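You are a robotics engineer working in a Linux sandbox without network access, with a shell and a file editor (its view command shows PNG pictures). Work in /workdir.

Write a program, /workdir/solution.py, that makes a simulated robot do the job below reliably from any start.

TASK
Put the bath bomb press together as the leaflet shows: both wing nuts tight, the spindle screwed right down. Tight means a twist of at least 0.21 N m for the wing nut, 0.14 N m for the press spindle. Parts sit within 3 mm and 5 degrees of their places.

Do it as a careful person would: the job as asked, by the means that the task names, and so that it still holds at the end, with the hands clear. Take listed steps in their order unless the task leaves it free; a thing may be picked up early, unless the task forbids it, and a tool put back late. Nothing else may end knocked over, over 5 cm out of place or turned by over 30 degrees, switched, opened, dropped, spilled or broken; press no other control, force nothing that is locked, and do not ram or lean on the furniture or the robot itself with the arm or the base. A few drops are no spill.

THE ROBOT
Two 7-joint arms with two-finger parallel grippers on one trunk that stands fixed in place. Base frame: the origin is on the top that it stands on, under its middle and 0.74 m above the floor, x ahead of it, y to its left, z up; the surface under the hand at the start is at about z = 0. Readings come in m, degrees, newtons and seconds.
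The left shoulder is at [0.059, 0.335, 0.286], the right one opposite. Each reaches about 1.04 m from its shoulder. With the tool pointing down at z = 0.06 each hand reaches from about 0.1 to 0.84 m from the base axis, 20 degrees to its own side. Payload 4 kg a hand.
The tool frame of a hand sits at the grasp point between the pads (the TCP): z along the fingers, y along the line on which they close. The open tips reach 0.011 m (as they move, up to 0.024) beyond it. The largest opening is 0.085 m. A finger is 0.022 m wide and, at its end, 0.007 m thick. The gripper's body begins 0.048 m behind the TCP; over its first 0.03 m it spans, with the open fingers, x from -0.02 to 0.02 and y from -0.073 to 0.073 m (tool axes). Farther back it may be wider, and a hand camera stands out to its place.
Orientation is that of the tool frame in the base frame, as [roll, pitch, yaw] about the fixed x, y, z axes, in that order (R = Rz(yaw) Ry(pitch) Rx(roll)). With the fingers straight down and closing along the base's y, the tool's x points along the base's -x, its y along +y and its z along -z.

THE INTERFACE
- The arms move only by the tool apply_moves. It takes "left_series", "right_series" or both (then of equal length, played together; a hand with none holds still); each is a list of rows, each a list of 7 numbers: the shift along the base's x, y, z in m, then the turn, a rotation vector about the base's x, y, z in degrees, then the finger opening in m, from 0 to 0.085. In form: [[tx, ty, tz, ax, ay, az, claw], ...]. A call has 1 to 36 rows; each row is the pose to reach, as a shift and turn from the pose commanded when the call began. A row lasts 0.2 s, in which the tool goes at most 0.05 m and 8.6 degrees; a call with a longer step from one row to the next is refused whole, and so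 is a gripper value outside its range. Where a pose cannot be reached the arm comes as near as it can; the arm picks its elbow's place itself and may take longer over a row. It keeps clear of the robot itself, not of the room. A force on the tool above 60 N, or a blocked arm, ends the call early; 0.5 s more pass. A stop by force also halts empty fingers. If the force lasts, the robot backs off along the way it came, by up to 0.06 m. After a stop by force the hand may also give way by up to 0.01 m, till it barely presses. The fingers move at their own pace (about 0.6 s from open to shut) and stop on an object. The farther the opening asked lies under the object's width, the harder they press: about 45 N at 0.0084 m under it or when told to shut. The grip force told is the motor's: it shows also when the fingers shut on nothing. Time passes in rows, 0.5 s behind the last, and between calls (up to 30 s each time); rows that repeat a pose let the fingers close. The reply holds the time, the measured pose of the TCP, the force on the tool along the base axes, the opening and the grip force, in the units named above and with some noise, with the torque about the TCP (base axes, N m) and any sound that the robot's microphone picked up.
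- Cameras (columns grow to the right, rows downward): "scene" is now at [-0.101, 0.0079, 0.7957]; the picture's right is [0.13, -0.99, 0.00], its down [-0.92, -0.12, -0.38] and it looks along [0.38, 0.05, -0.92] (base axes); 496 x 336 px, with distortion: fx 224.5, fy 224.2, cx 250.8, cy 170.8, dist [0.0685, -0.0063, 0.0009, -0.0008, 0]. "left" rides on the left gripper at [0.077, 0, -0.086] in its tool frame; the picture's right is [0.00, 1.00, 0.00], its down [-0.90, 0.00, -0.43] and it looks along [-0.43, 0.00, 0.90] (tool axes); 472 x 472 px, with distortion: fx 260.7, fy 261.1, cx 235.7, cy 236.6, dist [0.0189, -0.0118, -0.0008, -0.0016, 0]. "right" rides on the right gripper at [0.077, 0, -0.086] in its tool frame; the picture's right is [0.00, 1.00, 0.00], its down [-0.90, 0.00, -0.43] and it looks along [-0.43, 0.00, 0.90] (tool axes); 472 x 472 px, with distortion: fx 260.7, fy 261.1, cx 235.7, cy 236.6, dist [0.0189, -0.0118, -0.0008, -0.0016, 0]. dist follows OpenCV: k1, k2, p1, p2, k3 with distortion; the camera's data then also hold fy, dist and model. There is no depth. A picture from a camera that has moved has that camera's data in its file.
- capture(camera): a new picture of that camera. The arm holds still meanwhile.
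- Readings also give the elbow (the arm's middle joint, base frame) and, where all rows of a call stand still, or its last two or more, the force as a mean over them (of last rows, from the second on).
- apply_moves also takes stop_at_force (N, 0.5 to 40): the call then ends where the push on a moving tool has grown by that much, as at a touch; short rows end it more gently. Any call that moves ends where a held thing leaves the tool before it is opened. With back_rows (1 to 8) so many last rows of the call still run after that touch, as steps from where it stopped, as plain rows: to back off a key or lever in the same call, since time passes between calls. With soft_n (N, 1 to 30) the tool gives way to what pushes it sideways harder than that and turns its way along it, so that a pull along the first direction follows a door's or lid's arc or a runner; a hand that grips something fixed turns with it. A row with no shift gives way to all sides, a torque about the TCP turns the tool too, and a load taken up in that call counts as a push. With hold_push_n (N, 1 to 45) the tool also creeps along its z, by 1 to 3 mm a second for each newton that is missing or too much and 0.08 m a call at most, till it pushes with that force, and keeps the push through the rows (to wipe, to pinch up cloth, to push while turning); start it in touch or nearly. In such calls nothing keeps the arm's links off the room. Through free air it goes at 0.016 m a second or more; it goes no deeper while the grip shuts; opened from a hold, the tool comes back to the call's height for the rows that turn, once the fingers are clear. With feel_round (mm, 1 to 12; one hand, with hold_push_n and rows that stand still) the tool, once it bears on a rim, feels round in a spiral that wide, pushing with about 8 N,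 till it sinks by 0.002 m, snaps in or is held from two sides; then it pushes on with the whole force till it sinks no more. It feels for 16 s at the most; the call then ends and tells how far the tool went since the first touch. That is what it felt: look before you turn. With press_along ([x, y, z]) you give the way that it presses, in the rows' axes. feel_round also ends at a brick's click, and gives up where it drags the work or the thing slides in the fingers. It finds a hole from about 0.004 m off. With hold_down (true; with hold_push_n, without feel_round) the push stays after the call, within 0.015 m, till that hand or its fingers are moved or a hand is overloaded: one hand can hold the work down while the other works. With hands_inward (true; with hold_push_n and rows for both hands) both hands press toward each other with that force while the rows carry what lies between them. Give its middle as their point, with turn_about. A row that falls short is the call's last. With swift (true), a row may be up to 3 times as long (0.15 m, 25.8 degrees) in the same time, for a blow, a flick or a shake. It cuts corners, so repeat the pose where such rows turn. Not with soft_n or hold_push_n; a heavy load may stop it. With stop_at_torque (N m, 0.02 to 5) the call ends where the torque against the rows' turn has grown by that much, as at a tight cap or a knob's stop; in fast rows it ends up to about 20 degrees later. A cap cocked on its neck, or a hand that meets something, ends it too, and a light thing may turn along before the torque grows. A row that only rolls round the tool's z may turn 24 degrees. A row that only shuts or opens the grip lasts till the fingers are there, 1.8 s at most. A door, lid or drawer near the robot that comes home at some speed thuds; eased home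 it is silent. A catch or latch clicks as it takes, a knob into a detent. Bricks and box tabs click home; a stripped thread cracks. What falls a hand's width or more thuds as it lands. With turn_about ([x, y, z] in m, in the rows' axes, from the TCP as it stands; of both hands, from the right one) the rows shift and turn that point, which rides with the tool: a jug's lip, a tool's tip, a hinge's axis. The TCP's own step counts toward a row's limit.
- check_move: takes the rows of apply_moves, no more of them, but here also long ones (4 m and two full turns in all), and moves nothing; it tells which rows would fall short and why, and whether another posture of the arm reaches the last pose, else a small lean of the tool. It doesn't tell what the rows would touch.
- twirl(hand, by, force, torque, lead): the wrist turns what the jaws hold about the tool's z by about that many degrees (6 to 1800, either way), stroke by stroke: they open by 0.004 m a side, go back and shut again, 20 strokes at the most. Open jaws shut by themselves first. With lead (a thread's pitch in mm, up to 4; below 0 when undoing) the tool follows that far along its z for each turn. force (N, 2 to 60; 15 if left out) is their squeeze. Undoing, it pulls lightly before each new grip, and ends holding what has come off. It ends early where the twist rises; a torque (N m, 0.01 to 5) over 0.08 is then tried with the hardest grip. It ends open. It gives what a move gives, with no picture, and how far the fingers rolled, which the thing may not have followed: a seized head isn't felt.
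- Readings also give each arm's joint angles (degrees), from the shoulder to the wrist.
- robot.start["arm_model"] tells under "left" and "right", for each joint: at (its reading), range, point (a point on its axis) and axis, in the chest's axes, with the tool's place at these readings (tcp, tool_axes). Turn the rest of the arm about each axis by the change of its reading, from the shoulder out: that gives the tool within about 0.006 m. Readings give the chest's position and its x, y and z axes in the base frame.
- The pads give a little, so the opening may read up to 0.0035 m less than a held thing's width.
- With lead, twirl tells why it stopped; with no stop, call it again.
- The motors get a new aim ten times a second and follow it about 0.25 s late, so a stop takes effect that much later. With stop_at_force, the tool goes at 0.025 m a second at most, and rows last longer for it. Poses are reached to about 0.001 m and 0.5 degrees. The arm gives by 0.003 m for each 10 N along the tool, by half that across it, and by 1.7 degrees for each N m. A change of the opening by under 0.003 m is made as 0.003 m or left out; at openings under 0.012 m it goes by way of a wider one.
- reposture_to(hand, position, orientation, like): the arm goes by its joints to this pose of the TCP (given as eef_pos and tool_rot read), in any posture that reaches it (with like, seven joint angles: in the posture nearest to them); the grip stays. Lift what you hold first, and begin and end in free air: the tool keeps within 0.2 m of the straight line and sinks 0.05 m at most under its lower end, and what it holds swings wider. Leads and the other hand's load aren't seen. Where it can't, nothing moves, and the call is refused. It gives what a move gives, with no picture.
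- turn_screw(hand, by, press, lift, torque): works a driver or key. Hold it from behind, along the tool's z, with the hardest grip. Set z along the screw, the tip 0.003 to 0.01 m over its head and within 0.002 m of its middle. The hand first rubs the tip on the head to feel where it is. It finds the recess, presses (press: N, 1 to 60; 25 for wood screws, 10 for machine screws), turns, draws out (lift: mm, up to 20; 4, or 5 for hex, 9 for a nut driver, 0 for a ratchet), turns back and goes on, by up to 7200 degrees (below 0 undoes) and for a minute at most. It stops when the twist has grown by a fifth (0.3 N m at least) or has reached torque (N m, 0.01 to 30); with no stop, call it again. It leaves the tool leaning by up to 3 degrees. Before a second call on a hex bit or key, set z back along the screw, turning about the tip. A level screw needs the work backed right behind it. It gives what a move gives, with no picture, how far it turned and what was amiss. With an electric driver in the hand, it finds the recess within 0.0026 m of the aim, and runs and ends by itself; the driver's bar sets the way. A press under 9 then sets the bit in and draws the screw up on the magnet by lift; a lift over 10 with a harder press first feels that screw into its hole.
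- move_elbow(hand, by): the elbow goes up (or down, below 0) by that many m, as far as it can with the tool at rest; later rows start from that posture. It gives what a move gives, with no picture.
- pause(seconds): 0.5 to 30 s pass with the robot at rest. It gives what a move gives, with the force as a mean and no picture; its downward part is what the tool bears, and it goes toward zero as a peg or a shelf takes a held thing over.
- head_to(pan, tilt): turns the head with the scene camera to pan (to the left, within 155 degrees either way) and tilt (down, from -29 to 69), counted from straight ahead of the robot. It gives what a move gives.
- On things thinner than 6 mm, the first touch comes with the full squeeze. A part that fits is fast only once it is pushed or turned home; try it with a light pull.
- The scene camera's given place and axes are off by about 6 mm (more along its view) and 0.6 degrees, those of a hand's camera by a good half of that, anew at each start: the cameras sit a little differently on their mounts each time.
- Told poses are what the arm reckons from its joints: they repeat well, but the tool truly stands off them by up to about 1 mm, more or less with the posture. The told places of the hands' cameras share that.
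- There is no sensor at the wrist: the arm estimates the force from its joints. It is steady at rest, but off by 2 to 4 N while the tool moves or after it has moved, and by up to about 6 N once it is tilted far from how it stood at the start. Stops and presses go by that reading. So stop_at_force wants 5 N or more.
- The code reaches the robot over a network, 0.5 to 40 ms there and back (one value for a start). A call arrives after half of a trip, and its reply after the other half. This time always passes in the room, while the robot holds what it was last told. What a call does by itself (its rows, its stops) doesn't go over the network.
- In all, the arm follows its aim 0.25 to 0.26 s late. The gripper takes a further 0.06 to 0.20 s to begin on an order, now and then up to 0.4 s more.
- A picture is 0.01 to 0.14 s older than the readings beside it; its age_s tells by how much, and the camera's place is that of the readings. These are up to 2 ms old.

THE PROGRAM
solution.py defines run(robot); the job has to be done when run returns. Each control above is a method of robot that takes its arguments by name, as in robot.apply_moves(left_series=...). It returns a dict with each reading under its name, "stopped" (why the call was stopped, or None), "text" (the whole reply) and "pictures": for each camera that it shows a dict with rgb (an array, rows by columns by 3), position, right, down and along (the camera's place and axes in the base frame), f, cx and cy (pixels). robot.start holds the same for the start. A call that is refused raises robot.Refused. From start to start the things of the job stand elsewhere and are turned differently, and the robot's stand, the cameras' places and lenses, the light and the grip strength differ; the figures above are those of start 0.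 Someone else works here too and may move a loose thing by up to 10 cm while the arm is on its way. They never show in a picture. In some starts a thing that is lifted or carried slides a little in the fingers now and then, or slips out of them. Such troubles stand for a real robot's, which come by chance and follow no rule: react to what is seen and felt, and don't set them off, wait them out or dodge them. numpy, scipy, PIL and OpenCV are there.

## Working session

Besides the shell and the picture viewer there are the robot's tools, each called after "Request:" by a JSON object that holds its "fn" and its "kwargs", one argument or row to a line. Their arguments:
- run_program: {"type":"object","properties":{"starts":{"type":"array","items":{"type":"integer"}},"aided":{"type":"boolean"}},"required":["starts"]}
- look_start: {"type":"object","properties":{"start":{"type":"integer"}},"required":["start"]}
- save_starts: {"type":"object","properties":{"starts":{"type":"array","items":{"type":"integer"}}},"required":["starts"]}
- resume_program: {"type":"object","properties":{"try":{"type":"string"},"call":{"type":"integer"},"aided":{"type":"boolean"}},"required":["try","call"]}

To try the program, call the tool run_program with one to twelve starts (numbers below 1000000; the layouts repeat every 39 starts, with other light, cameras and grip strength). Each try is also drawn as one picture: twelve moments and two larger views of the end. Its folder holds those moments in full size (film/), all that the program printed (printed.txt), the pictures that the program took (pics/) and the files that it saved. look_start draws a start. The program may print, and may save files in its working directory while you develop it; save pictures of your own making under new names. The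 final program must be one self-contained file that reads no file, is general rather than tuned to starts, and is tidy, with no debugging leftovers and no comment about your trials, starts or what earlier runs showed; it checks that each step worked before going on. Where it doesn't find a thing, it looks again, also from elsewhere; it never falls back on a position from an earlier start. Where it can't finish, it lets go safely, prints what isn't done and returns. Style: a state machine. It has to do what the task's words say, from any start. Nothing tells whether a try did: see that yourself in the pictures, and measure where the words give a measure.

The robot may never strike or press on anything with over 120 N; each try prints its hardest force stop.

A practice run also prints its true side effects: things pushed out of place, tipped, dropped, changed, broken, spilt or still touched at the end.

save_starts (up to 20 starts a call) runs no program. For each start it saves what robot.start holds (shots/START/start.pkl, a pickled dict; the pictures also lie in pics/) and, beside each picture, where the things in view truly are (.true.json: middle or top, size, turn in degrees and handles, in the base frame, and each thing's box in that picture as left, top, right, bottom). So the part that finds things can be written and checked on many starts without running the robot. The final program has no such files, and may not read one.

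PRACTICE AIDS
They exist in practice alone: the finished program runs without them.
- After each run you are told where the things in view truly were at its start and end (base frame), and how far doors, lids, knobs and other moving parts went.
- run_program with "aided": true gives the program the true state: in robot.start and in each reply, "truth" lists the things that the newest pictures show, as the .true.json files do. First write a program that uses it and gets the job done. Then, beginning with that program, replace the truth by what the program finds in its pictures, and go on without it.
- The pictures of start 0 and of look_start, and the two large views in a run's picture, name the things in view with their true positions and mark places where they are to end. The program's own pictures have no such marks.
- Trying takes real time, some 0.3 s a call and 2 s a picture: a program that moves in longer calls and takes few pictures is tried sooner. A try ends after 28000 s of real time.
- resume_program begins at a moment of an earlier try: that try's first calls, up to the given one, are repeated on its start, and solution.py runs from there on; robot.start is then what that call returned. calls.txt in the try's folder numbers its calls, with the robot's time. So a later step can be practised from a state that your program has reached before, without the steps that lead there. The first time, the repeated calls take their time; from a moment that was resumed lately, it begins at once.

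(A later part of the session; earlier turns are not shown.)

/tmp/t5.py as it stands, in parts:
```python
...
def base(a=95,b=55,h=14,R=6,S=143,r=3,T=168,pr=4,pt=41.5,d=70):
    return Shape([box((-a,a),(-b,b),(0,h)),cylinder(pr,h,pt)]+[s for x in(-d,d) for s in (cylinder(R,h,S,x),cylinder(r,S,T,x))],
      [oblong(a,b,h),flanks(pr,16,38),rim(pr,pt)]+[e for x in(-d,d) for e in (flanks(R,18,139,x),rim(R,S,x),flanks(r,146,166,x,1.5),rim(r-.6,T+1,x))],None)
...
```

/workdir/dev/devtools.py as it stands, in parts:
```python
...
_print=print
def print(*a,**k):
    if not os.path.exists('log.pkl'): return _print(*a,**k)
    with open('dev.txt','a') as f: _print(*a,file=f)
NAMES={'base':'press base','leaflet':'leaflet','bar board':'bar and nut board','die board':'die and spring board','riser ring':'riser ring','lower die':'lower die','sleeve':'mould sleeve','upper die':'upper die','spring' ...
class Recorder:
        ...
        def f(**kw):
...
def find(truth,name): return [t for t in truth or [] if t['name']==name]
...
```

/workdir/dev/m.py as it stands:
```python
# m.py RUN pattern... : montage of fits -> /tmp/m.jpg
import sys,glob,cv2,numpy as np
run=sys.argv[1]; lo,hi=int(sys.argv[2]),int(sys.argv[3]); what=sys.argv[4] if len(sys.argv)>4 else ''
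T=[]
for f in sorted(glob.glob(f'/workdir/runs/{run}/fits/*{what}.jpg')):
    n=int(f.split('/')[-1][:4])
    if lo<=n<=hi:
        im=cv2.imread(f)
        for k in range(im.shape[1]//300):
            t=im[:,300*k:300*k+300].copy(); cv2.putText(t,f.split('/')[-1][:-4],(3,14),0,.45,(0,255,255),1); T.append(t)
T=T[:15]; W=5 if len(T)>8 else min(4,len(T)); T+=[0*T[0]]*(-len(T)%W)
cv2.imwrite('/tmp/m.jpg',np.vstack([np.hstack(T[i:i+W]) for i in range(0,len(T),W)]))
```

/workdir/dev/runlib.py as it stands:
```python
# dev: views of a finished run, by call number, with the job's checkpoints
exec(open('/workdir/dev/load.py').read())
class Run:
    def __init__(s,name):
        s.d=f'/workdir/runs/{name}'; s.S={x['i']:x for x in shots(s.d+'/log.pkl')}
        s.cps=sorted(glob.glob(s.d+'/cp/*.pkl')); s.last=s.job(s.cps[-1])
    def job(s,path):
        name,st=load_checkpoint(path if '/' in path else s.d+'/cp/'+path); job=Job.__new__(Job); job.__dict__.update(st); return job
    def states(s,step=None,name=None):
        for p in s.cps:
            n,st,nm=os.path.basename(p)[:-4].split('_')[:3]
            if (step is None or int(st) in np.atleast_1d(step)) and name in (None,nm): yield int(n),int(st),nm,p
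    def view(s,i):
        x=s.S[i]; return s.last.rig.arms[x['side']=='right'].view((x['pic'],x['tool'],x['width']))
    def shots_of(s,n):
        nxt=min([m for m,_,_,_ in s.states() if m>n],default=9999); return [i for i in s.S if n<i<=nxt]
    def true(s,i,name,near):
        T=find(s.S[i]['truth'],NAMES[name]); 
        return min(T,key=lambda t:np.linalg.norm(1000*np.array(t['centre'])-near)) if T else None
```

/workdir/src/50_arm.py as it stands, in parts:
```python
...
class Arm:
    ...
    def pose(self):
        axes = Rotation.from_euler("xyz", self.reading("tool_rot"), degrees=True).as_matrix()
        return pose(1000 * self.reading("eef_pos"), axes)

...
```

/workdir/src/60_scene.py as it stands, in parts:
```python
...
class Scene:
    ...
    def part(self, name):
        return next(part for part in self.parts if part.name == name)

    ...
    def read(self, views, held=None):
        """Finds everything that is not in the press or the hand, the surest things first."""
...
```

Request:
{"fn": "run_program", "kwargs": {
  "starts": [73,74,75,76,39,40,44,49,52,55,41,42],
  "aided": true
}}

```text
start 73: the program ran to its end; ended at 1580 s after 928 calls; force stops 0; side effects: none; picture: runs/030_start73/film.png
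truly, at the start (base frame, m): press base middle [0.242, 0.136, 0.085], turned -78.0 degrees; riser ring middle [0.252, 0.314, 0.015], turned -94.0 degrees; lower die middle [0.251, 0.501, 0.027], turned -48.0 degrees; mould sleeve middle [0.401, 0.279, 0.036], turned 110.0 degrees; upper die middle [0.205, 0.39, 0.029], turned 67.0 degrees; press platen middle [0.172, -0.151, 0.024], turned -75.0 degrees; cross bar middle [0.235, -0.135, 0.029], turned -75.0 degrees; return spring middle [0.351, 0.386, 0.059], turned -94.0 degrees; return spring middle [0.357, 0.461, 0.059], turned -94.0 degrees; press spindle middle [0.43, -0.177, 0.021], turned 14.0 degrees; wing nut middle [0.291, -0.014, 0.015], turned 43.0 degrees; wing nut middle [0.274, -0.109, 0.015], turned 99.0 degrees; leaflet middle [0.559, 0.18, 0.133], turned -88.0 degrees; die and spring board middle [0.306, 0.39, 0.018], turned -94.0 degrees; bar and nut board middle [0.23, -0.136, 0.021], turned -75.0 degrees
truly, at the end (base frame, m): press base middle [0.241, 0.135, 0.085], turned -78.0 degrees; riser ring middle [0.241, 0.135, 0.023], turned 125.0 degrees; mould sleeve middle [0.241, 0.135, 0.061], turned 102.0 degrees; upper die middle [0.24, 0.135, 0.092], turned -165.0 degrees; press platen middle [0.242, 0.135, 0.122], turned -78.0 degrees; cross bar middle [0.242, 0.135, 0.151], turned -78.0 degrees; return spring middle [0.256, 0.067, 0.067], turned -146.0 degrees; return spring middle [0.227, 0.204, 0.067], turned 175.0 degrees; press spindle middle [0.242, 0.135, 0.165], turned -168.0 degrees; wing nut middle [0.256, 0.067, 0.166], turned -167.0 degrees; wing nut middle [0.227, 0.204, 0.166], turned -34.0 degrees; die and spring board middle [0.306, 0.39, 0.018], turned -94.0 degrees

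start 74: the program ran to its end; ended at 1323 s after 723 calls; force stops 0; side effects: none; picture: runs/030_start74/film.png
truly, at the start (base frame, m): press base middle [0.254, 0.143, 0.085], turned -164.0 degrees; riser ring middle [0.24, 0.3, 0.015], turned -90.0 degrees; lower die middle [0.267, 0.519, 0.023], turned 134.0 degrees; mould sleeve middle [0.368, 0.313, 0.039], turned -153.0 degrees; upper die middle [0.254, 0.389, 0.032], turned 42.0 degrees; press platen middle [0.192, -0.091, 0.024], turned -103.0 degrees; cross bar middle [0.256, -0.105, 0.029], turned -103.0 degrees; return spring middle [0.333, 0.38, 0.059], turned -90.0 degrees; return spring middle [0.333, 0.455, 0.059], turned -90.0 degrees; press spindle middle [0.285, -0.211, 0.022], turned 56.0 degrees; wing nut middle [0.331, -0.035, 0.017], turned -103.0 degrees; wing nut middle [0.341, -0.112, 0.014], turned 116.0 degrees; leaflet middle [0.537, 0.102, 0.133], turned -96.0 degrees; bar and nut board middle [0.251, -0.104, 0.021], turned -103.0 degrees; die and spring board middle [0.288, 0.38, 0.018], turned -90.0 degrees
truly, at the end (base frame, m): press base middle [0.253, 0.144, 0.085], turned -165.0 degrees; mould sleeve middle [0.255, 0.144, 0.061], turned 177.0 degrees; press platen middle [0.254, 0.144, 0.122], turned -165.0 degrees; cross bar middle [0.253, 0.144, 0.151], turned -164.0 degrees; return spring middle [0.186, 0.125, 0.067], turned -68.0 degrees; press spindle middle [0.253, 0.144, 0.165], turned 15.0 degrees; wing nut middle [0.186, 0.126, 0.166], turned -64.0 degrees; wing nut middle [0.321, 0.163, 0.166], turned -79.0 degrees; die and spring board middle [0.288, 0.38, 0.018], turned -90.0 degrees

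start 75: the program ran to its end; ended at 1263 s after 719 calls; force stops 0; side effects: none; picture: runs/030_start75/film.png
truly, at the start (base frame, m): press base middle [0.203, -0.012, 0.085], turned -154.0 degrees; riser ring middle [0.214, 0.149, 0.015], turned -173.0 degrees; lower die middle [0.198, 0.354, 0.027], turned 128.0 degrees; mould sleeve middle [0.34, 0.188, 0.039], turned -81.0 degrees; upper die middle [0.386, 0.301, 0.028], turned -86.0 degrees; press platen middle [0.202, -0.276, 0.024], turned -106.0 degrees; cross bar middle [0.264, -0.294, 0.029], turned -106.0 degrees; return spring middle [0.328, 0.267, 0.059], turned -81.0 degrees; return spring middle [0.316, 0.341, 0.059], turned -81.0 degrees; press spindle middle [0.361, -0.363, 0.015], turned -162.0 degrees; wing nut middle [0.36, -0.209, 0.015], turned 4.0 degrees; wing nut middle [0.373, -0.282, 0.007], turned -38.0 degrees; leaflet middle [0.563, -0.113, 0.133], turned -86.0 degrees; bar and nut board middle [0.259, -0.292, 0.021], turned -106.0 degrees; die and spring board middle [0.283, 0.26, 0.018], turned -81.0 degrees
truly, at the end (base frame, m): press base middle [0.203, -0.012, 0.085], turned -154.0 degrees; riser ring middle [0.203, -0.012, 0.023], turned 179.0 degrees; mould sleeve middle [0.202, -0.013, 0.061], turned -28.0 degrees; press platen middle [0.204, -0.012, 0.122], turned -154.0 degrees; cross bar middle [0.202, -0.013, 0.151], turned -154.0 degrees; return spring middle [0.265, 0.02, 0.067], turned -86.0 degrees; return spring middle [0.14, -0.043, 0.067], turned -78.0 degrees; press spindle middle [0.202, -0.013, 0.165], turned -168.0 degrees; wing nut middle [0.265, 0.019, 0.166], turned 124.0 degrees; wing nut middle [0.14, -0.043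, 0.166], turned -98.0 degrees; bar and nut board middle [0.258, -0.292, 0.021], turned -106.0 degrees; die and spring board middle [0.283, 0.26, 0.018], turned -81.0 degrees

start 76: the program ran to its end; ended at 1236 s after 708 calls; force stops 0; side effects: none; picture: runs/030_start76/film.png
truly, at the start (base frame, m): press base middle [0.251, 0.132, 0.085], turned -151.0 degrees; riser ring middle [0.228, 0.311, 0.015], turned -90.0 degrees; lower die middle [0.231, 0.519, 0.025], turned -73.0 degrees; mould sleeve middle [0.321, 0.31, 0.039], turned -90.0 degrees; upper die middle [0.228, 0.391, 0.032], turned -90.0 degrees; press platen middle [0.146, -0.111, 0.024], turned -96.0 degrees; cross bar middle [0.21, -0.118, 0.029], turned -96.0 degrees; return spring middle [0.321, 0.39, 0.059], turned -90.0 degrees; return spring middle [0.321, 0.465, 0.059], turned -90.0 degrees; press spindle middle [0.22, -0.261, 0.015], turned 89.0 degrees; wing nut middle [0.295, -0.012, 0.015], turned 87.0 degrees; wing nut middle [0.346, -0.089, 0.007], turned 51.0 degrees; leaflet middle [0.527, 0.193, 0.133], turned -83.0 degrees; die and spring board middle [0.276, 0.39, 0.018], turned -90.0 degrees; bar and nut board middle [0.205, -0.117, 0.021], turned -96.0 degrees
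truly, at the end (base frame, m): press base middle [0.251, 0.132, 0.085], turned -151.0 degrees; riser ring middle [0.251, 0.133, 0.023], turned -101.0 degrees; mould sleeve middle [0.251, 0.132, 0.061], turned -144.0 degrees; upper die middle [0.251, 0.132, 0.092], turned -110.0 degrees; press platen middle [0.251, 0.131, 0.122], turned -151.0 degrees; cross bar middle [0.252, 0.132, 0.151], turned -151.0 degrees; return spring middle [0.313, 0.166, 0.067], turned -90.0 degrees; return spring middle [0.191, 0.098, 0.067], turned -111.0 degrees; press spindle middle [0.252, 0.132, 0.165], turned -166.0 degrees; wing nut middle [0.313, 0.166, 0.166], turned -144.0 degrees; wing nut middle [0.19, 0.099, 0.166], turned -34.0 degrees; die and spring board middle [0.276, 0.39, 0.018], turned -90.0 degrees

start 39: the program ran to its end; ended at 1205 s after 687 calls; force stops 0; side effects: none; picture: runs/030_start39/film.png
truly, at the start (base frame, m): press base middle [0.265, 0.102, 0.085], turned 19.0 degrees; riser ring middle [0.291, 0.339, 0.015], turned 59.0 degrees; lower die middle [0.25, 0.457, 0.027], turned 96.0 degrees; mould sleeve middle [0.372, 0.287, 0.039], turned -89.0 degrees; upper die middle [0.432, 0.435, 0.028], turned 100.0 degrees; press platen middle [0.266, -0.181, 0.024], turned -97.0 degrees; cross bar middle [0.33, -0.188, 0.029], turned -97.0 degrees; return spring middle [0.37, 0.367, 0.059], turned -89.0 degrees; return spring middle [0.368, 0.442, 0.059], turned -89.0 degrees; press spindle middle [0.436, -0.291, 0.021], turned 153.0 degrees; wing nut middle [0.412, -0.035, 0.007], turned -96.0 degrees; wing nut middle [0.408, -0.109, 0.015], turned -112.0 degrees; bar and nut board middle [0.325, -0.188, 0.021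], turned -97.0 degrees; leaflet middle [0.588, 0.098, 0.133], turned -99.0 degrees; die and spring board middle [0.325, 0.366, 0.018], turned -89.0 degrees
truly, at the end (base frame, m): press base middle [0.265, 0.103, 0.085], turned 19.0 degrees; riser ring middle [0.266, 0.103, 0.023], turned 59.0 degrees; mould sleeve middle [0.264, 0.102, 0.061], turned -62.0 degrees; upper die middle [0.264, 0.102, 0.092], turned -165.0 degrees; press platen middle [0.265, 0.102, 0.122], turned -161.0 degrees; cross bar middle [0.265, 0.102, 0.151], turned -161.0 degrees; return spring middle [0.331, 0.126, 0.067], turned -73.0 degrees; return spring middle [0.199, 0.079, 0.067], turned -93.0 degrees; press spindle middle [0.265, 0.102, 0.165], turned 124.0 degrees; wing nut middle [0.199, 0.079, 0.166], turned -49.0 degrees; wing nut middle [0.331, 0.126, 0.166], turned -165.0 degrees; die and spring board middle [0.325, 0.366, 0.018], turned -89.0 degrees

start 40: the program ran to its end; ended at 1416 s after 811 calls; force stops 0; side effects: none; picture: runs/030_start40/film.png
truly, at the start (base frame, m): press base middle [0.186, 0.032, 0.085], turned 11.0 degrees; riser ring middle [0.169, 0.203, 0.015], turned -92.0 degrees; lower die middle [0.175, 0.363, 0.027], turned -92.0 degrees; mould sleeve middle [0.305, 0.214, 0.039], turned -38.0 degrees; upper die middle [0.186, 0.292, 0.032], turned 142.0 degrees; press platen middle [0.208, -0.275, 0.024], turned -65.0 degrees; cross bar middle [0.266, -0.247, 0.029], turned -65.0 degrees; return spring middle [0.265, 0.279, 0.059], turned -92.0 degrees; return spring middle [0.268, 0.354, 0.059], turned -92.0 degrees; press spindle middle [0.34, -0.257, 0.046], turned -146.0 degrees; wing nut middle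 [0.335, -0.084, 0.007], turned -164.0 degrees; wing nut middle [0.34, -0.174, 0.007], turned 153.0 degrees; leaflet middle [0.519, 0.018, 0.133], turned -87.0 degrees; bar and nut board middle [0.262, -0.249, 0.021], turned -65.0 degrees; die and spring board middle [0.22, 0.281, 0.018], turned -92.0 degrees
truly, at the end (base frame, m): press base middle [0.186, 0.032, 0.085], turned 11.0 degrees; riser ring middle [0.186, 0.032, 0.023], turned -113.0 degrees; mould sleeve middle [0.186, 0.032, 0.061], turned -67.0 degrees; upper die middle [0.187, 0.033, 0.092], turned 140.0 degrees; press platen middle [0.186, 0.032, 0.122], turned 12.0 degrees; cross bar middle [0.186, 0.032, 0.151], turned -168.0 degrees; return spring middle [0.117, 0.019, 0.067], turned -89.0 degrees; return spring middle [0.255, 0.046, 0.067], turned -100.0 degrees; press spindle middle [0.186, 0.032, 0.165], turned -101.0 degrees; wing nut middle [0.255, 0.046, 0.166], turned -34.0 degrees; wing nut middle [0.117, 0.018, 0.166], turned -96.0 degrees; die and spring board middle [0.221, 0.28, 0.018], turned -93.0 degrees; bar and nut board middle [0.262, -0.249, 0.021], turned -65.0 degrees

start 44: the program ran to its end; ended at 1477 s after 811 calls; force stops 0; side effects: none; picture: runs/030_start44/film.png
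truly, at the start (base frame, m): press base middle [0.253, 0.17, 0.085], turned 25.0 degrees; riser ring middle [0.16, 0.409, 0.015], turned -2.0 degrees; lower die middle [0.276, 0.542, 0.024], turned 102.0 degrees; mould sleeve middle [0.351, 0.337, 0.036], turned 60.0 degrees; upper die middle [0.238, 0.421, 0.032], turned 166.0 degrees; press platen middle [0.127, -0.118, 0.024], turned -83.0 degrees; cross bar middle [0.191, -0.11, 0.029], turned -83.0 degrees; return spring middle [0.294, 0.407, 0.059], turned -92.0 degrees; return spring middle [0.296, 0.482, 0.059], turned -92.0 degrees; press spindle middle [0.275, -0.196, 0.021], turned 120.0 degrees; wing nut middle [0.251, 0.017, 0.015], turned -11.0 degrees; wing nut middle [0.246, -0.083, 0.017], turned -83.0 degrees; leaflet middle [0.525, 0.067, 0.133], turned -92.0 degrees; bar and nut board middle [0.186, -0.111, 0.021], turned -83.0 degrees; die and spring board middle [0.249, 0.409, 0.018], turned -92.0 degrees
truly, at the end (base frame, m): press base middle [0.253, 0.17, 0.085], turned 25.0 degrees; riser ring middle [0.252, 0.17, 0.023], turned 100.0 degrees; mould sleeve middle [0.253, 0.172, 0.061], turned 64.0 degrees; upper die middle [0.253, 0.171, 0.092], turned 169.0 degrees; press platen middle [0.253, 0.169, 0.122], turned -155.0 degrees; cross bar middle [0.253, 0.17, 0.151], turned -155.0 degrees; return spring middle [0.19, 0.14, 0.067], turned -127.0 degrees; return spring middle [0.316, 0.2, 0.067], turned -93.0 degrees; press spindle middle [0.253, 0.17, 0.165], turned -6.0 degrees; wing nut middle [0.316, 0.2, 0.166], turned 168.0 degrees; wing nut middle [0.189, 0.141, 0.166], turned -49.0 degrees; die and spring board middle [0.249, 0.409, 0.018], turned -92.0 degrees

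start 49: the program ran to its end; ended at 1283 s after 730 calls; force stops 0; side effects: none; picture: runs/030_start49/film.png
truly, at the start (base frame, m): press base middle [0.151, 0.16, 0.085], turned -88.0 degrees; riser ring middle [0.167, 0.335, 0.013], turned 175.0 degrees; mould sleeve middle [0.307, 0.339, 0.039], turned -130.0 degrees; upper die middle [0.226, 0.461, 0.032], turned -89.0 degrees; press platen middle [0.16, -0.091, 0.024], turned -111.0 degrees; cross bar middle [0.221, -0.114, 0.029], turned -111.0 degrees; return spring middle [0.322, 0.433, 0.059], turned -97.0 degrees; return spring middle [0.331, 0.507, 0.059], turned -97.0 degrees; press spindle middle [0.296, -0.202, 0.015], turned 175.0 degrees; wing nut middle [0.315, -0.036, 0.014], turned 12.0 degrees; wing nut middle [0.282, -0.117, 0.017], turned -111.0 degrees; leaflet middle [0.525, 0.174, 0.133], turned -91.0 degrees; die and spring board middle [0.277, 0.438, 0.018], turned -97.0 degrees; bar and nut board middle [0.216, -0.113, 0.021], turned -111.0 degrees
truly, at the end (base frame, m): press base middle [0.169, 0.141, 0.085], turned -88.0 degrees; riser ring middle [0.169, 0.142, 0.023], turned 142.0 degrees; mould sleeve middle [0.169, 0.142, 0.061], turned -146.0 degrees; upper die middle [0.168, 0.142, 0.092], turned 148.0 degrees; press platen middle [0.17, 0.142, 0.122], turned -88.0 degrees; cross bar middle [0.17, 0.14, 0.151], turned 92.0 degrees; return spring middle [0.171, 0.071, 0.067], turned -103.0 degrees; return spring middle [0.168, 0.211, 0.067], turned -123.0 degrees; press spindle middle [0.17, 0.14, 0.165], turned 92.0 degrees; wing nut middle [0.167, 0.211, 0.166], turned -37.0 degrees; wing nut middle [0.171, 0.071, 0.166], turned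 -166.0 degrees; die and spring board middle [0.277, 0.438, 0.018], turned -97.0 degrees

start 52: the program ran to its end; ended at 1451 s after 836 calls; force stops 0; side effects: none; picture: runs/030_start52/film.png
truly, at the start (base frame, m): press base middle [0.193, 0.157, 0.085], turned -24.0 degrees; riser ring middle [0.275, 0.328, 0.015], turned -98.0 degrees; lower die middle [0.259, 0.499, 0.027], turned -27.0 degrees; mould sleeve middle [0.26, 0.415, 0.039], turned 111.0 degrees; upper die middle [0.337, 0.487, 0.032], turned 105.0 degrees; press platen middle [0.228, -0.099, 0.024], turned -101.0 degrees; cross bar middle [0.292, -0.112, 0.029], turned -101.0 degrees; return spring middle [0.378, 0.394, 0.059], turned -98.0 degrees; return spring middle [0.388, 0.468, 0.059], turned -98.0 degrees; press spindle middle [0.368, -0.17, 0.021], turned 31.0 degrees; wing nut middle [0.349, -0.002, 0.015], turned 114.0 degrees; wing nut middle [0.37, -0.086, 0.015], turned 19.0 degrees; leaflet middle [0.566, 0.255, 0.133], turned -90.0 degrees; die and spring board middle [0.333, 0.4, 0.018], turned -98.0 degrees; bar and nut board middle [0.287, -0.111, 0.021], turned -101.0 degrees
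truly, at the end (base frame, m): press base middle [0.193, 0.157, 0.085], turned -24.0 degrees; riser ring middle [0.193, 0.157, 0.023], turned -84.0 degrees; mould sleeve middle [0.193, 0.154, 0.061], turned 34.0 degrees; upper die middle [0.194, 0.154, 0.092], turned 132.0 degrees; press platen middle [0.193, 0.157, 0.122], turned -23.0 degrees; cross bar middle [0.194, 0.157, 0.151], turned -24.0 degrees; return spring middle [0.257, 0.128, 0.067], turned -90.0 degrees; return spring middle [0.13, 0.185, 0.067], turned -108.0 degrees; press spindle middle [0.194, 0.157, 0.165], turned -98.0 degrees; wing nut middle [0.129, 0.185, 0.166], turned -155.0 degrees; wing nut middle [0.258, 0.128, 0.166], turned 138.0 degrees; die and spring board middle [0.333, 0.4, 0.018], turned -98.0 degrees

start 55: the program ran to its end; ended at 1236 s after 696 calls; force stops 0; side effects: none; picture: runs/030_start55/film.png
truly, at the start (base frame, m): press base middle [0.271, -0.017, 0.085], turned -39.0 degrees; riser ring middle [0.209, 0.16, 0.015], turned -88.0 degrees; lower die middle [0.207, 0.35, 0.027], turned 173.0 degrees; mould sleeve middle [0.341, 0.174, 0.039], turned 40.0 degrees; upper die middle [0.206, 0.24, 0.032], turned -88.0 degrees; press platen middle [0.192, -0.313, 0.024], turned -87.0 degrees; cross bar middle [0.257, -0.31, 0.029], turned -87.0 degrees; return spring middle [0.299, 0.243, 0.059], turned -88.0 degrees; return spring middle [0.296, 0.318, 0.059], turned -88.0 degrees; press spindle middle [0.345, -0.35, 0.021], turned 69.0 degrees; wing nut middle [0.31, -0.221, 0.017], turned -87.0 degrees; wing nut middle [0.314, -0.286, 0.017], turned -87.0 degrees; leaflet middle [0.532, -0.063, 0.133], turned -91.0 degrees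; die and spring board middle [0.254, 0.241, 0.018], turned -88.0 degrees; bar and nut board middle [0.252, -0.31, 0.021], turned -87.0 degrees
truly, at the end (base frame, m): press base middle [0.271, -0.017, 0.085], turned -39.0 degrees; riser ring middle [0.27, -0.017, 0.023], turned -105.0 degrees; mould sleeve middle [0.27, -0.017, 0.061], turned 128.0 degrees; upper die middle [0.27, -0.017, 0.092], turned -45.0 degrees; press platen middle [0.271, -0.017, 0.122], turned -39.0 degrees; cross bar middle [0.271, -0.016, 0.151], turned -39.0 degrees; return spring middle [0.216, 0.027, 0.067], turned -91.0 degrees; return spring middle [0.325, -0.06, 0.067], turned -82.0 degrees; press spindle middle [0.271, -0.016, 0.165], turned 6.0 degrees; wing nut middle [0.325, -0.06, 0.166], turned -25.0 degrees; wing nut middle [0.216, 0.027, 0.166], turned 131.0 degrees; bar and nut board middle [0.27, -0.31, 0.021], turned -88.0 degrees; die and spring board middle [0.254, 0.241, 0.018], turned -88.0 degrees

start 41: the program ran to its end; ended at 1241 s after 709 calls; force stops 0; side effects: none; picture: runs/030_start41/film.png
truly, at the start (base frame, m): press base middle [0.248, 0.138, 0.085], turned 2.0 degrees; riser ring middle [0.24, 0.306, 0.012], turned 105.0 degrees; lower die middle [0.405, 0.523, 0.024], turned 129.0 degrees; mould sleeve middle [0.444, 0.312, 0.035], turned 137.0 degrees; upper die middle [0.273, 0.406, 0.032], turned -78.0 degrees; press platen middle [0.208, -0.075, 0.024], turned -104.0 degrees; cross bar middle [0.271, -0.091, 0.029], turned -104.0 degrees; return spring middle [0.364, 0.426, 0.059], turned -78.0 degrees; return spring middle [0.348, 0.499, 0.059], turned -78.0 degrees; press spindle middle [0.453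, -0.141, 0.021], turned -2.0 degrees; wing nut middle [0.384, -0.038, 0.007], turned 107.0 degrees; wing nut middle [0.332, -0.086, 0.017], turned -104.0 degrees; leaflet middle [0.623, 0.117, 0.133], turned -90.0 degrees; bar and nut board middle [0.266, -0.09, 0.021], turned -104.0 degrees; die and spring board middle [0.32, 0.416, 0.018], turned -78.0 degrees
truly, at the end (base frame, m): press base middle [0.249, 0.138, 0.085], turned 2.0 degrees; mould sleeve middle [0.249, 0.139, 0.061], turned 127.0 degrees; upper die middle [0.249, 0.139, 0.092], turned -129.0 degrees; press platen middle [0.249, 0.137, 0.122], turned -178.0 degrees; cross bar middle [0.248, 0.137, 0.151], turned -178.0 degrees; return spring middle [0.318, 0.14, 0.067], turned -83.0 degrees; return spring middle [0.179, 0.136, 0.067], turned -75.0 degrees; press spindle middle [0.248, 0.137, 0.165], turned -58.0 degrees; wing nut middle [0.318, 0.14, 0.166], turned -86.0 degrees; wing nut middle [0.179, 0.135, 0.166], turned 152.0 degrees; die and spring board middle [0.32, 0.416, 0.018], turned -78.0 degrees

start 42: the program ran to its end; ended at 2033 s after 1166 calls; force stops 0; side effects: none; picture: runs/030_start42/film.png
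truly, at the start (base frame, m): press base middle [0.26, 0.131, 0.085], turned -165.0 degrees; riser ring middle [0.316, 0.334, 0.015], turned 18.0 degrees; lower die middle [0.244, 0.489, 0.027], turned 69.0 degrees; mould sleeve middle [0.418, 0.352, 0.035], turned 166.0 degrees; upper die middle [0.314, 0.421, 0.032], turned -2.0 degrees; press platen middle [0.266, -0.113, 0.024], turned -94.0 degrees; cross bar middle [0.331, -0.117, 0.029], turned -94.0 degrees; return spring middle [0.362, 0.405, 0.059], turned -103.0 degrees; return spring middle [0.379, 0.478, 0.059], turned -103.0 degrees; press spindle middle [0.348, -0.256, 0.015], turned 89.0 degrees; wing nut middle [0.39, 0.011, 0.007], turned -86.0 degrees; wing nut middle [0.388, -0.07, 0.015], turned -19.0 degrees; bar and nut board middle [0.326, -0.117, 0.021], turned -94.0 degrees; leaflet middle [0.635, 0.205, 0.133], turned -90.0 degrees; die and spring board middle [0.318, 0.415, 0.018], turned -103.0 degrees
truly, at the end (base frame, m): press base middle [0.26, 0.131, 0.085], turned -165.0 degrees; riser ring middle [0.26, 0.132, 0.023], turned 81.0 degrees; mould sleeve middle [0.261, 0.13, 0.061], turned 133.0 degrees; upper die middle [0.261, 0.129, 0.092], turned -5.0 degrees; press platen middle [0.26, 0.131, 0.122], turned -164.0 degrees; cross bar middle [0.261, 0.132, 0.151], turned -165.0 degrees; return spring middle [0.328, 0.149, 0.067], turned -109.0 degrees; return spring middle [0.193, 0.112, 0.067], turned -100.0 degrees; press spindle middle [0.261, 0.132, 0.165], turned -59.0 degrees; wing nut middle [0.328, 0.15, 0.166], turned 39.0 degrees; wing nut middle [0.193, 0.113, 0.166], turned 127.0 degrees; die and spring board middle [0.318, 0.415, 0.018], turned -103.0 degrees
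```

```bash
cd /workdir; python3 dev/ev.py 030_ | grep -v scr: | cut -c1-600; cat > dev/offs.py <<'E'
exec(open('/workdir/dev/runlib.py').read())
names=['riser ring','lower die','sleeve','upper die']
M={n:[] for n in names}; F={n:[] for n in names}; E=[]
for pat in [a for a in sys.argv[1:] if a[0]!='-']:
  for d in sorted(glob.glob(f'/workdir/runs/{pat}*')):
    R=Run(d.split('/')[-1]); o=[]
    def rel(name,lo,hi):
        v=[]
        for i in R.S:
            if lo<i<=hi:
                a,b=find(R.S[i]['truth'],NAMES[name]),find(R.S[i]['truth'],'press base')
                if a and b: v.append(1000*(np.array(a[0]['centre'])-b[0]['centre'])[:2])
        return v[-1] if v else np.array([np.nan]*2)
    for st,name in enumerate(names):
        L=list(R.states(st,'advance'))
        if not L: continue
        n,_,_,p=L[0]; job=R.job(p); m=(job.part.middle-job.scene.base.pose[:3,3])[:2]
        t=rel(name,n-8,n); f=rel(name,n,9999); M[name].append(np.linalg.norm(t)); F[name].append(np.linalg.norm(f)); E.append(m-t)
        o.append(f'{name[:3]} m{m[0]:.1f},{m[1]:.1f} t{t[0]:.0f},{t[1]:.0f} f{f[0]:.0f},{f[1]:.0f}')
    if '-v' in sys.argv: _print(d.split('/')[-1][9:],' | '.join(o))
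for n in names: _print(n,'after step rms %.2f max %.1f; final rms %.2f max %.1f'%(np.sqrt(np.nanmean(np.square(M[n]))),np.nanmax(M[n]),np.sqrt(np.nanmean(np.square(F[n]))),np.nanmax(F[n])))
E=np.array(E).reshape(-1,4,2); _print('measure err rms per axis',np.sqrt(np.nanmean(E**2,axis=0)).round(2).tolist())
E
python3 dev/offs.py -v 030_; python3 dev/offs.py 026_ 027_ 028_ 030_
```

```text
== 030_start39 [685 t=1199 cpu=92] 11 finish spindle states [10, 9, 9, 9, 9, 9, 9, 9, 16, 16, 15, 2]
   191:4ins felt; 319:8han; 448:9han; 459:9car held0.30; 588:10ins felt
== 030_start40 [809 t=1411 cpu=127] 11 finish spindle states [10, 15, 9, 9, 9, 9, 9, 9, 34, 16, 9, 2]
   146:2ins felt; 255:5ins felt; 341:8nud; 367:8nud; 393:8han; 417:8han; 417:8han SLIP; 417:8han!the right arm did not arrive; 422:8sur; 593:9han; 738:10ins felt
== 030_start41 [707 t=1235 cpu=105] 11 finish spindle states [20, 9, 9, 9, 9, 9, 9, 9, 9, 16, 15, 2]
   169:2ins felt; 187:3app seen0.32; 271:5ins felt; 470:9han; 608:10ins felt
== 030_start42 [1164 t=2027 cpu=314] 11 finish spindle states [16, 9, 9, 9, 38, 12, 9, 9, 29, 16, 15, 2]
   146:2ins felt; 210:4car SLIP; 210:4car!the left arm did not arrive; 214:4sur; 269:4car SLIP; 269:4car!the left arm did not arrive; 273:4sur; 313:4loc seen0.03; 313:4loc seen0.05; 327:4loc seen0.05; 327:4loc seen0.02; 344:4cho!the spring is not in sight; 345:4sur; 379:4cho!the spring is not in sight; 380:4sur; 420:4cho!the spring is not in sight; 421:4sur; 461:4loc seen0.04; 461:4loc seen0.03; 502:4ins felt; 502:4ins felt; 516:5cho!the spring is not in sight; 517:5sur; 557:5app seen0.32; 573:5ins felt; 573:5ins felt; 675:8han; 675:8han SLIP; 675:8han!the left arm did not arrive; 681:8sur; 73
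== 030_start44 [809 t=1473 cpu=148] 11 finish spindle states [16, 10, 9, 9, 9, 9, 9, 9, 9, 15, 42, 2]
   0:DETOUR; 116:DETOUR; 563:DETOUR; 613:10ins felt; 613:10ins felt; 613:10ins!the spindle did not go home; 630:10ins felt; 630:10ins!the spindle did not go home; 638:10car held0.31; 638:10car held0.22; 638:10car!the spindle does not lie in the fingers as it should; 644:10car held0.12; 652:10loc seen0.31; 711:10ins felt; 711:10ins felt
== 030_start49 [728 t=1279 cpu=132] 11 finish spindle states [19, 9, 9, 9, 9, 9, 9, 9, 9, 16, 15, 2]
   34:0mak; 41:0sur; 189:2ins felt; 463:DETOUR; 487:9han; 620:10car block0.14; 657:10ins felt; 657:10ins felt
== 030_start52 [834 t=1444 cpu=143] 11 finish spindle states [10, 9, 16, 9, 9, 9, 9, 9, 16, 16, 27, 2]
   115:2car SLIP; 115:2car!the left arm did not arrive; 119:2sur; 180:2ins felt; 384:8han; 513:9han; 662:10gra SLIP; 662:10gra!the spindle is not in the fingers; 669:10sur; 723:10car block0.00; 761:10ins felt; 761:10ins felt
== 030_start55 [694 t=1231 cpu=114] 11 finish spindle states [10, 9, 9, 9, 9, 9, 13, 9, 9, 9, 21, 2]
   223:5ins felt; 246:6mak; 255:6sur; 591:10ins felt
== 030_start73 [926 t=1574 cpu=189] 11 finish spindle states [22, 9, 9, 9, 9, 9, 9, 9, 24, 33, 15, 2]
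   45:0gra!the hand met something on its way to the riser ring; 48:0sur; 198:2ins felt; 306:5ins felt; 406:8han; 406:REFUSED reposture_to it found no way the; 406:8han!the left arm did not arrive; 435:8han; 564:9han; 564:9han SLIP; 564:9han!the left arm did not arrive; 570:9sur; 616:9nud; 629:9nud; 629:DETOUR; 655:9han; 655:9han SLIP; 655:9han!the right arm did not arrive; 660:9sur; 825:10car block0.32; 856:10ins felt
== 030_start74 [721 t=1315 cpu=108] 11 finish spindle states [10, 9, 9, 10, 9, 9, 12, 9, 9, 16, 21, 2]
   128:2ins felt; 140:3loc seen0.23; 279:6ins felt; 279:6ins felt; 279:6ins!the platen did not go home; 449:9han; 487:9car held0.31
== 030_start75 [717 t=1258 cpu=102] 11 finish spindle states [10, 9, 9, 9, 9, 9, 9, 9, 16, 19, 15, 2]
   117:2ins felt; 217:5ins felt; 288:7ins felt; 320:8han; 470:9han; 604:10car block0.32
== 030_start76 [706 t=1231 cpu=95] 11 finish spindle states [14, 9, 9, 9, 9, 9, 9, 9, 16, 16, 15, 2]
   205:4ins felt; 338:8han; 466:9han; 604:10ins felt; 695:DETOUR
39 ris m0.7,0.4 t1,0 f1,0 | low m-0.4,-0.1 t-1,0 f0,-1 | sle m-1.0,-0.1 t-1,0 f-1,-1 | upp m-0.8,-0.1 t-1,0 f-1,-1
40 ris m0.2,0.5 t1,0 f0,0 | low m0.5,-0.2 t1,0 f0,1 | sle m0.1,-0.2 t0,0 f0,0 | upp m0.9,0.1 t1,0 f1,1
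41 ris m0.5,-0.1 t1,0 f0,0 | low m-0.4,-0.3 t0,0 f0,0 | sle m0.2,1.5 t1,2 f0,1 | upp m0.5,1.8 t1,2 f0,1
42 ris m-0.1,0.6 t0,0 f0,1 | low m-0.1,0.5 t0,0 f0,0 | sle m-0.5,-1.9 t0,-2 f1,-1 | upp m0.1,-2.5 t1,-3 f1,-2
44 ris m-0.2,-0.1 t0,-1 f-1,0 | low m0.2,0.5 t0,0 f0,0 | sle m0.1,1.4 t0,1 f0,2 | upp m-0.1,1.3 t0,1 f0,1
49 ris m-0.6,0.4 t0,1 f0,1 | low m-0.1,0.4 t0,1 f1,0 | sle m0.2,0.8 t0,1 f0,1 | upp m-0.4,1.1 t0,1 f-1,1
52 ris m-0.0,-0.6 t0,-1 f0,0 | low m-0.5,0.1 t0,0 f0,-1 | sle m-0.4,-2.0 t0,-2 f0,-3 | upp m0.2,-2.6 t1,-3 f1,-3
55 ris m-0.4,-0.4 t-1,0 f-1,0 | low m-0.7,-0.4 t-1,0 f-1,0 | sle m-0.4,-0.1 t-1,0 f-1,0 | upp m-0.6,-0.4 t-1,0 f-1,0
73 ris m-0.5,-0.2 t-1,-1 f0,0 | low m-0.3,0.2 t-1,0 f0,1 | sle m-0.7,-0.1 t-1,0 f0,0 | upp m-1.1,-0.8 t-2,-1 f-1,0
74 ris m-0.5,-0.3 t-1,-1 f0,0 | low m0.5,0.2 t1,0 f1,0 | sle m1.3,-0.8 t1,-1 f2,0 | upp m2.0,-0.7 t2,-1 f2,-1
75 ris m0.5,0.3 t0,0 f0,0 | low m-0.4,-0.6 t-1,0 f-1,0 | sle m-1.4,-1.2 t-1,-1 f-1,-1 | upp m-0.0,-0.5 t-1,-1 f-1,-1
76 ris m-0.2,0.5 t0,0 f0,1 | low m-0.5,-0.5 t0,-1 f0,0 | sle m-0.7,0.0 t0,0 f0,0 | upp m-0.2,1.0 t0,0 f0,0
riser ring after step rms 0.96 max 1.4; final rms 0.71 max 1.0
lower die after step rms 0.82 max 1.0; final rms 0.82 max 1.0
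sleeve after step rms 1.35 max 2.2; final rms 1.47 max 3.0
upper die after step rms 1.87 max 3.2; final rms 1.63 max 3.2
measure err rms per axis [[0.45, 0.56], [0.44, 0.4], [0.43, 0.23], [0.57, 0.42]]
riser ring after step rms 0.79 max 1.4; final rms 0.67 max 1.4
lower die after step rms 0.74 max 1.4; final rms 0.79 max 1.4
sleeve after step rms 1.08 max 2.2; final rms 1.25 max 3.0
upper die after step rms 1.43 max 3.2; final rms 1.45 max 3.2
measure err rms per axis [[0.41, 0.5], [0.5, 0.47], [0.42, 0.38], [0.47, 0.48]]
```

```bash
cd /workdir; for k in 52 42 41 74 75; do python3 dev/show.py 030_start$k 2 2 -v | tail -n 1 | sed 's/.*|carr/carr/' | cut -c1-700; done; python3 dev/show.py 030_start44 10 10 | cut -c1-900
```

```text
carr174 held 0.78 [0.0 -0.1 -0.2] turned [0.1 -0.2 -0.0] | e[-0.0 0.9 0.3] t0.1/0 held 0.86 [0.2 0.0 -0.1] turned [-0.0 0.0 0.0] | e[0.1 -0.2 0.8] t0.2/0 base 0.57 [0.5 -0.0 -0.9] turned [0.0 0.0 0.1] guide 0.75 [-0.2 0.1 0.0] turned [-0.1 -0.1 0.] |inse180 inserted 37.4 [-0.0 -0.6] [0.6 0. 0.2] stop 187 row 2: it sank and bears again, or is held from two sides felt [1.1 -3.4 1.7] inserted 1.5 [1.1 -3.0] [-0.8 -1.2 2.3] |rele188 |veri190 base 0.57 [-0.1 -0.1 -0.3] turned [0.0 0.1 -0.1] seen 0.47 [-0.5 -1.9 1.0] turned [0.2 0.2 60.] | e[-0.8 0.2 -0.3] t0.5/0 |adva196
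carr140 held 0.67 [-0.6 -0.0 -0.1] turned [0.3 -0.2 0.] | e[0.5 0.3 0.8] t0.4/1 held 0.73 [0.1 0.0 -0.0] turned [0.0 0.1 0.] | e[1.7 -0.5 1.6] t0.7/1 base 0.49 [0.6 0.9 0.0] turned [-0.0 -0.1 -0.1] guide 0.75 [-0.4 0.1 -0.2] turned [-0.0 -0. -0.] |inse146 inserted 36.8 [0.5 -0.2] [0. 0. 0.8] felt [1.4 -3.7 1.9] inserted 1.5 [1.2 -3.9] [0.2 1.5 4.9] |rele154 |veri156 base 0.43 [0.1 -1.1 -0.1] turned [0.0 0.0 -0.0] seen 0.46 [-0.3 -2.1 0.7] turned [0.2 -0.3 -60.4] | e[0.8 -0.7 0.0] t0.4/0 |adva163
carr163 held 0.74 [1.0 -0.1 -0.6] turned [0.1 -0.5 0.] | e[0.1 0.1 0.0] t0.7/1 held 0.79 [0.1 0.0 -0.1] turned [-0.0 0.1 -0.] | e[0.1 -0.2 0.9] t0.2/0 base 0.61 [0.4 0.0 0.4] turned [-0.0 0.0 -0.0] guide 0.83 [-0.2 0.0 -0.1] turned [-0.0 -0.0 0.] |inse169 inserted 37.3 [0.4 -0.3] [1.3 1.2 -0.7] stop 172 row 2: it sank and bears again, or is held from two sides felt [2. 1.7 1.8] inserted 1.5 [1.6 1.5] [0.3 1.5 0.8] |rele173 |veri175 base 0.61 [-0.0 -0.2 -0.2] turned [-0.0 0.0 0.1] seen 0.57 [0.1 1.6 0.7] turned [0.1 0.1 108.5] | e[-1.1 -0.2 -0.0] t0.2/0 |adva181
carr122 held 0.80 [0.0 -0.0 -0.4] turned [0.3 -0.1 0.] | e[0.7 -0.6 0.9] t0.5/1 held 0.72 [-0.0 -0.0 0.0] turned [0.0 -0.0 0.] | e[0.5 1.2 0.8] t0.5/0 base 0.58 [-0.0 0.3 0.4] turned [0.0 -0.0 -0.0] guide 0.72 [0.2 -0.6 -0.1] turned [0.0 0.1 0.] |inse128 inserted 36.9 [-0.2 -0.2] [0.8 1.2 1.2] felt [1.0 0.9 1.7] inserted 1.9 [0.3 0.2] [0.6 2. 0.4] |rele132 |veri134 base 0.62 [-0.0 0.1 -0.1] turned [-0.1 0. -0.0] seen 0.52 [1.3 -0.7 0.8] turned [-0.0 -0.2 65.8] | e[0.8 0.2 0.2] t0.2/0 |adva140
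carr110 held 0.79 [-0.1 0. -0.1] turned [-0.1 0.2 0.] | e[-0.5 -0.6 0.8] t0.8/1 held 0.76 [0.0 0.0 -0.0] turned [-0.0 -0.0 0.] | e[-0.7 -0.4 0.8] t0.1/0 base 0.62 [0.1 -0.3 -0.6] turned [-0.1 0.1 -0.1] guide 0.75 [0.0 0.4 -0.0] turned [0.0 0.2 0.] |inse117 inserted 37.3 [0.3 -0.3] [0.7 -0.7 2.2] stop 123 row 2: it sank and bears again, or is held from two sides felt [-1.6 -0.2 1.6] inserted 1.4 [-0.8 -0.5] [-0.1 -0.7 0.3] |rele124 |veri126 base 0.58 [1.1 0.0 0.1] turned [0.0 -0.1 -0.1] seen 0.40 [-1.4 -1.1 -0.0] turned [-0.5 -0.0 169.5] | e[0.3 -0.6 -0.6] t0.4/0 |adva132
== 030_start44

10 LOC spindle [563 t937] DETOUR seen 0.47 e[0.2 1.6 0.2] t90.0/90 plan right cost 38.7 w 16 lean 0 yaw -60 to table False |appr575 seen 0.53 e[0.0 1.5 0.2] t90.0/90 |gras578 gripped 17.2 21.5 |carr583 held 0.46 e[-0.5 1.2 0.9] t89.5/89 |inse586 inserted 0.6 [0.9 -0.4] [-3.2 -0.6 -0.4] |rele588
10 LOC spindle [590 t979] seen 0.44 e[-0.3 -0.0 0.2] t90.0/90 plan left cost 29.1 w 48 lean 30 yaw -119 to bar board False |appr597 seen 0.54 e[-0.2 -0.0 0.1] t90.0/90 |gras602 gripped 47.6 20.8 |carr607 held 0.44 held 0.51 block 0.5 [-2.9 -2.7 -3.2] |inse613 inserted 33.7 [-0.0 -0.5] [1.2 1.4 1.5] felt [-0.5 -3.2 30.8] inserted 29.0 [-0.2 -3.7] [-0.4 1.3 0.9] stop 622 row 2: it sank and bears again, or is held from two sides felt [1.4 -4.1 21.8] inserted 21.3 [1.7 -4.1] [-1.4 0.7 2.4] SETBACK the spindle did not go home |reco624 |carr624 held 0.36 e[-13.9 -16.3 -1.9] t8.2/5 held 0.41 e[-13.9 -15.2 -5.0] t0.6/13 block 0.5 |inse630 inserted 28.6 [-2.0 -2.4] [-0.2 -0.2 -1.5] stop 637 row 2: it sank and bears again, or is held from two sides felt [6.2 2. -20.6] SETBACK the spindle did not go home |reco638 |carr638 held 0.31 e[-0.3 -11.1 -34.9] t8.5/47 held 0.22 e[-4.0 -4.9 -23.1] t10.0/38 S
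10 LOC spindle [652 t1102] seen 0.33 e[0.5 0.0 -1.1] t175.2/167 seen 0.31 e[0.7 0.4 -0.4] t174.9/167
10 LOC spindle [666 t1127] seen 0.56 e[0.3 0.0 1.0] t167.4/167 plan left cost 33.1 w 48 lean 28 yaw 157 to table False |appr672 seen 0.57 e[-0.7 0.1 1.0] t167.4/167 |gras677 gripped 48.0 20.6 |carr682 held 0.42 e[-0.9 -1.2 1.9] t89.5/89 |inse686 inserted 1.3 [0.6 0.1] [0.4 0.6 -1.2] |rele688
10 LOC spindle [690 t1183] seen 0.51 e[0.3 0.0 0.1] t90.0/90 plan left cost 24.5 w 48 lean 30 yaw -119 to bar board False |appr696 seen 0.54 e[0.1 -0.2 0.1] t90.0/90 |gras700 gripped 47.6 21.2 |carr705 held 0.39 held 0.44 block 0.6 |inse711 inserted 34.3 [-0.0 -0.3] [-1.2 0.2 3.8] felt [3.3 0.9 31.7] inserted 29.0 [3.9 0.3] [-0.1 -0.6 -0.3] felt [3.8 2.5 22.5] inserted -2.1 [-0.6 0.6] [1.7 -0.1 10.1] |rele717
10 LOC spindle [719 t1258] seen 0.58 e[0.4 0.1 -1.3] t0.0/0 plan left cost 2.3 w 41 lean 0 yaw 54 to base True |appr726 seen 0.69 e[0.4 0.4 -1.3] t0.0/0 |gras729 gripped 41.6 22.5 |carr734 held 0.36 held 0.43 base 0.74 guide 0.83 |inse740 inserted 1.4 [0.2 -0.3] [2.4 2.8 1.3] |scre742 180@9.1(0.12) 180@8.2 180@7.4 180@6.5 180@5.6 180@4.8 180@3.9 180@3.0 180@2.1(0.10) 180@1.2 180@0.4 TQ 176@-0.5(0.24) TQ 4@-0.5(0.27) TQ 1@-0.5(0.83) |veri803 base 0.78 seen 0.57 e[0.4 -0.0 -0.8] t0.2/0 |adva809
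```

```bash
cd /workdir; python3 - <<'E'
import glob,re
for d in sorted(glob.glob('runs/02[678]_*')+glob.glob('runs/030_*')):
    L=open(d+'/dev.txt').read().split('\n')
    for i,l in enumerate(L):
        if l.strip().startswith('block'):
            o=re.sub(r'\s+',' ',l.split('turned')[0].strip())
            for m in L[i+2:i+12]:
                t=m.strip()
                if t.startswith('['): break
                if t.startswith('inserted'): o+=' ins '+t.split()[1]+re.sub(r'\s+',' ',t[t.find('['):t.find(']')+1])
                if t.startswith('SETB'): o+=' FAIL'
            print(d[5:].replace('_start','_'),o)
E
python3 dev/m.py 030_start44 600 640
```

```text
026_19 block 0.87 moved [-0.61 1.37 0.02] ins -1.73[ 0.27 -0.45]
026_22 block 0.44 moved [-0.14 0.67 -1.37] ins 0.18[-0.35 0.47]
026_26 block 0.52 moved [-0.52 -1.93 -2.68] ins -0.22[0.44 0.44]
026_33 block 0.38 moved [-0.28 0.23 -1.08] ins -0.18[0.28 0. ]
026_4 block 0.00 moved [0. 0. 0.] ins -1.7[-0.39 -0.71]
026_7 block 0.49 moved [0.68 0.24 0.1 ] ins -2.16[-0.07 0.06]
027_45 block 0.40 moved [ 0.28 1.28 -1.1 ] ins 32.51[-0.08 -0.21] ins -0.59[ 0.12 -2.81]
027_47 block 0.38 moved [-0.4 0.76 -1.51] ins 0.35[-0.27 0.09]
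027_48 block 0.00 moved [0. 0. 0.] ins -2.32[ 0.61 -0.14]
027_50 block 0.00 moved [0. 0. 0.] ins -2.57[-0.43 -0.99]
027_51 block 0.37 moved [-0.49 0.13 -1.71] ins 31.3[ 0.73 -0.81] ins 0.1[ 0.73 -0.81]
027_53 block 0.44 moved [ 0.02 -0.51 -1.73] ins 0.57[-0.09 -0.59]
027_54 block 0.46 moved [ 0.57 0.18 -0.02] ins 31.26[0.27 0.63] ins -1.04[-0.23 -1.97]
027_77 block 0.39 moved [ 0.03 -1.01 -1.76] ins 0.18[-0.18 0.36]
028_56 block 0.00 moved [0. 0. 0.] ins 29.48[ 0.18 -0.44] ins -2.62[ 0.38 -0.54]
028_59 block 0.32 moved [-0.49 -0.06 -1.48] ins -0.44[0.28 0.1 ]
028_62 block 0.43 moved [-0.89 1.18 -1.82] ins 0.34[-0.04 -0.51]
028_63 block 0.38 moved [ 1.64 -0.6 0.03] ins -1.84[-0.39 -0.47]
028_64 block 0.00 moved [0. 0. 0.] ins 28.38[-0.45 -0.14] ins -2.72[ 0.15 -1.44]
028_66 block 0.42 moved [-0.65 0.02 -1.25] ins -1.23[ 0.42 -0.12]
028_68 block 0.34 moved [ 0.36 -0.91 -1.59] ins -0.96[0.25 0.13]
028_69 block 0.00 moved [0. 0. 0.] ins -2.16[0.02 0.06]
028_70 block 0.34 moved [-0.98 1.02 -1.04] ins 31.53[0.07 0.63] ins -1.37[ 1.37 -1.57]
028_71 block 0.46 moved [-0.2 -1.86 -0.01] ins -2.44[-0.38 0.07]
030_39 block 0.38 moved [ 0.41 1.48 -2.04] ins 33.35[ 0.37 -0.25] ins -0.15[-0.83 -2.45]
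030_41 block 0.45 moved [ 0.84 0.24 -1.56] ins 32.16[0.43 0.04] ins -0.54[-0.67 1.04]
030_42 block 0.37 moved [ 2.36 0.39 -0.19] ins -2.67[0.64 0.13]
030_44 block 0.53 moved [-2.94 -2.77 -3.27] ins 33.77[-0.06 -0.56] ins 29.07[-0.26 -3.76] ins 21.37[ 1.74 -4.16] FAIL
030_44 block 0.56 moved [-1.3 -1.35 -1.25] ins 28.66[-2.02 -2.4 ] FAIL
030_44 block 0.62 moved [-1.26 -2.32 0.32] ins 34.32[-0.09 -0.39] ins 29.02[3.91 0.31] ins -2.18[-0.69 0.61]
030_49 block 0.14 moved [0.3 0.96 0. ] ins -2.45[ 0.64 -0.06]
030_52 block 0.00 moved [0. 0. 0.] ins -2.67[-0.95 -0.45]
030_55 block 0.43 moved [-1.16 -1.42 -1.66] ins 32.71[0.11 0.26] ins 0.11[0.11 2.16]
030_73 block 0.32 moved [-0.17 -0.15 -1.22] ins 0.09[0.3 0.62]
030_74 block 0.45 moved [ 0.56 -0.71 -1.51] ins 0.22[0.43 0.58]
030_75 block 0.32 moved [-1.16 0.21 -1.69] ins 0.34[ 0.15 -0.04]
030_76 block 0.98 moved [0.67 2.79 0.02] ins 30.97[0.28 0.45] ins -2.03[-0.12 -1.65]
```

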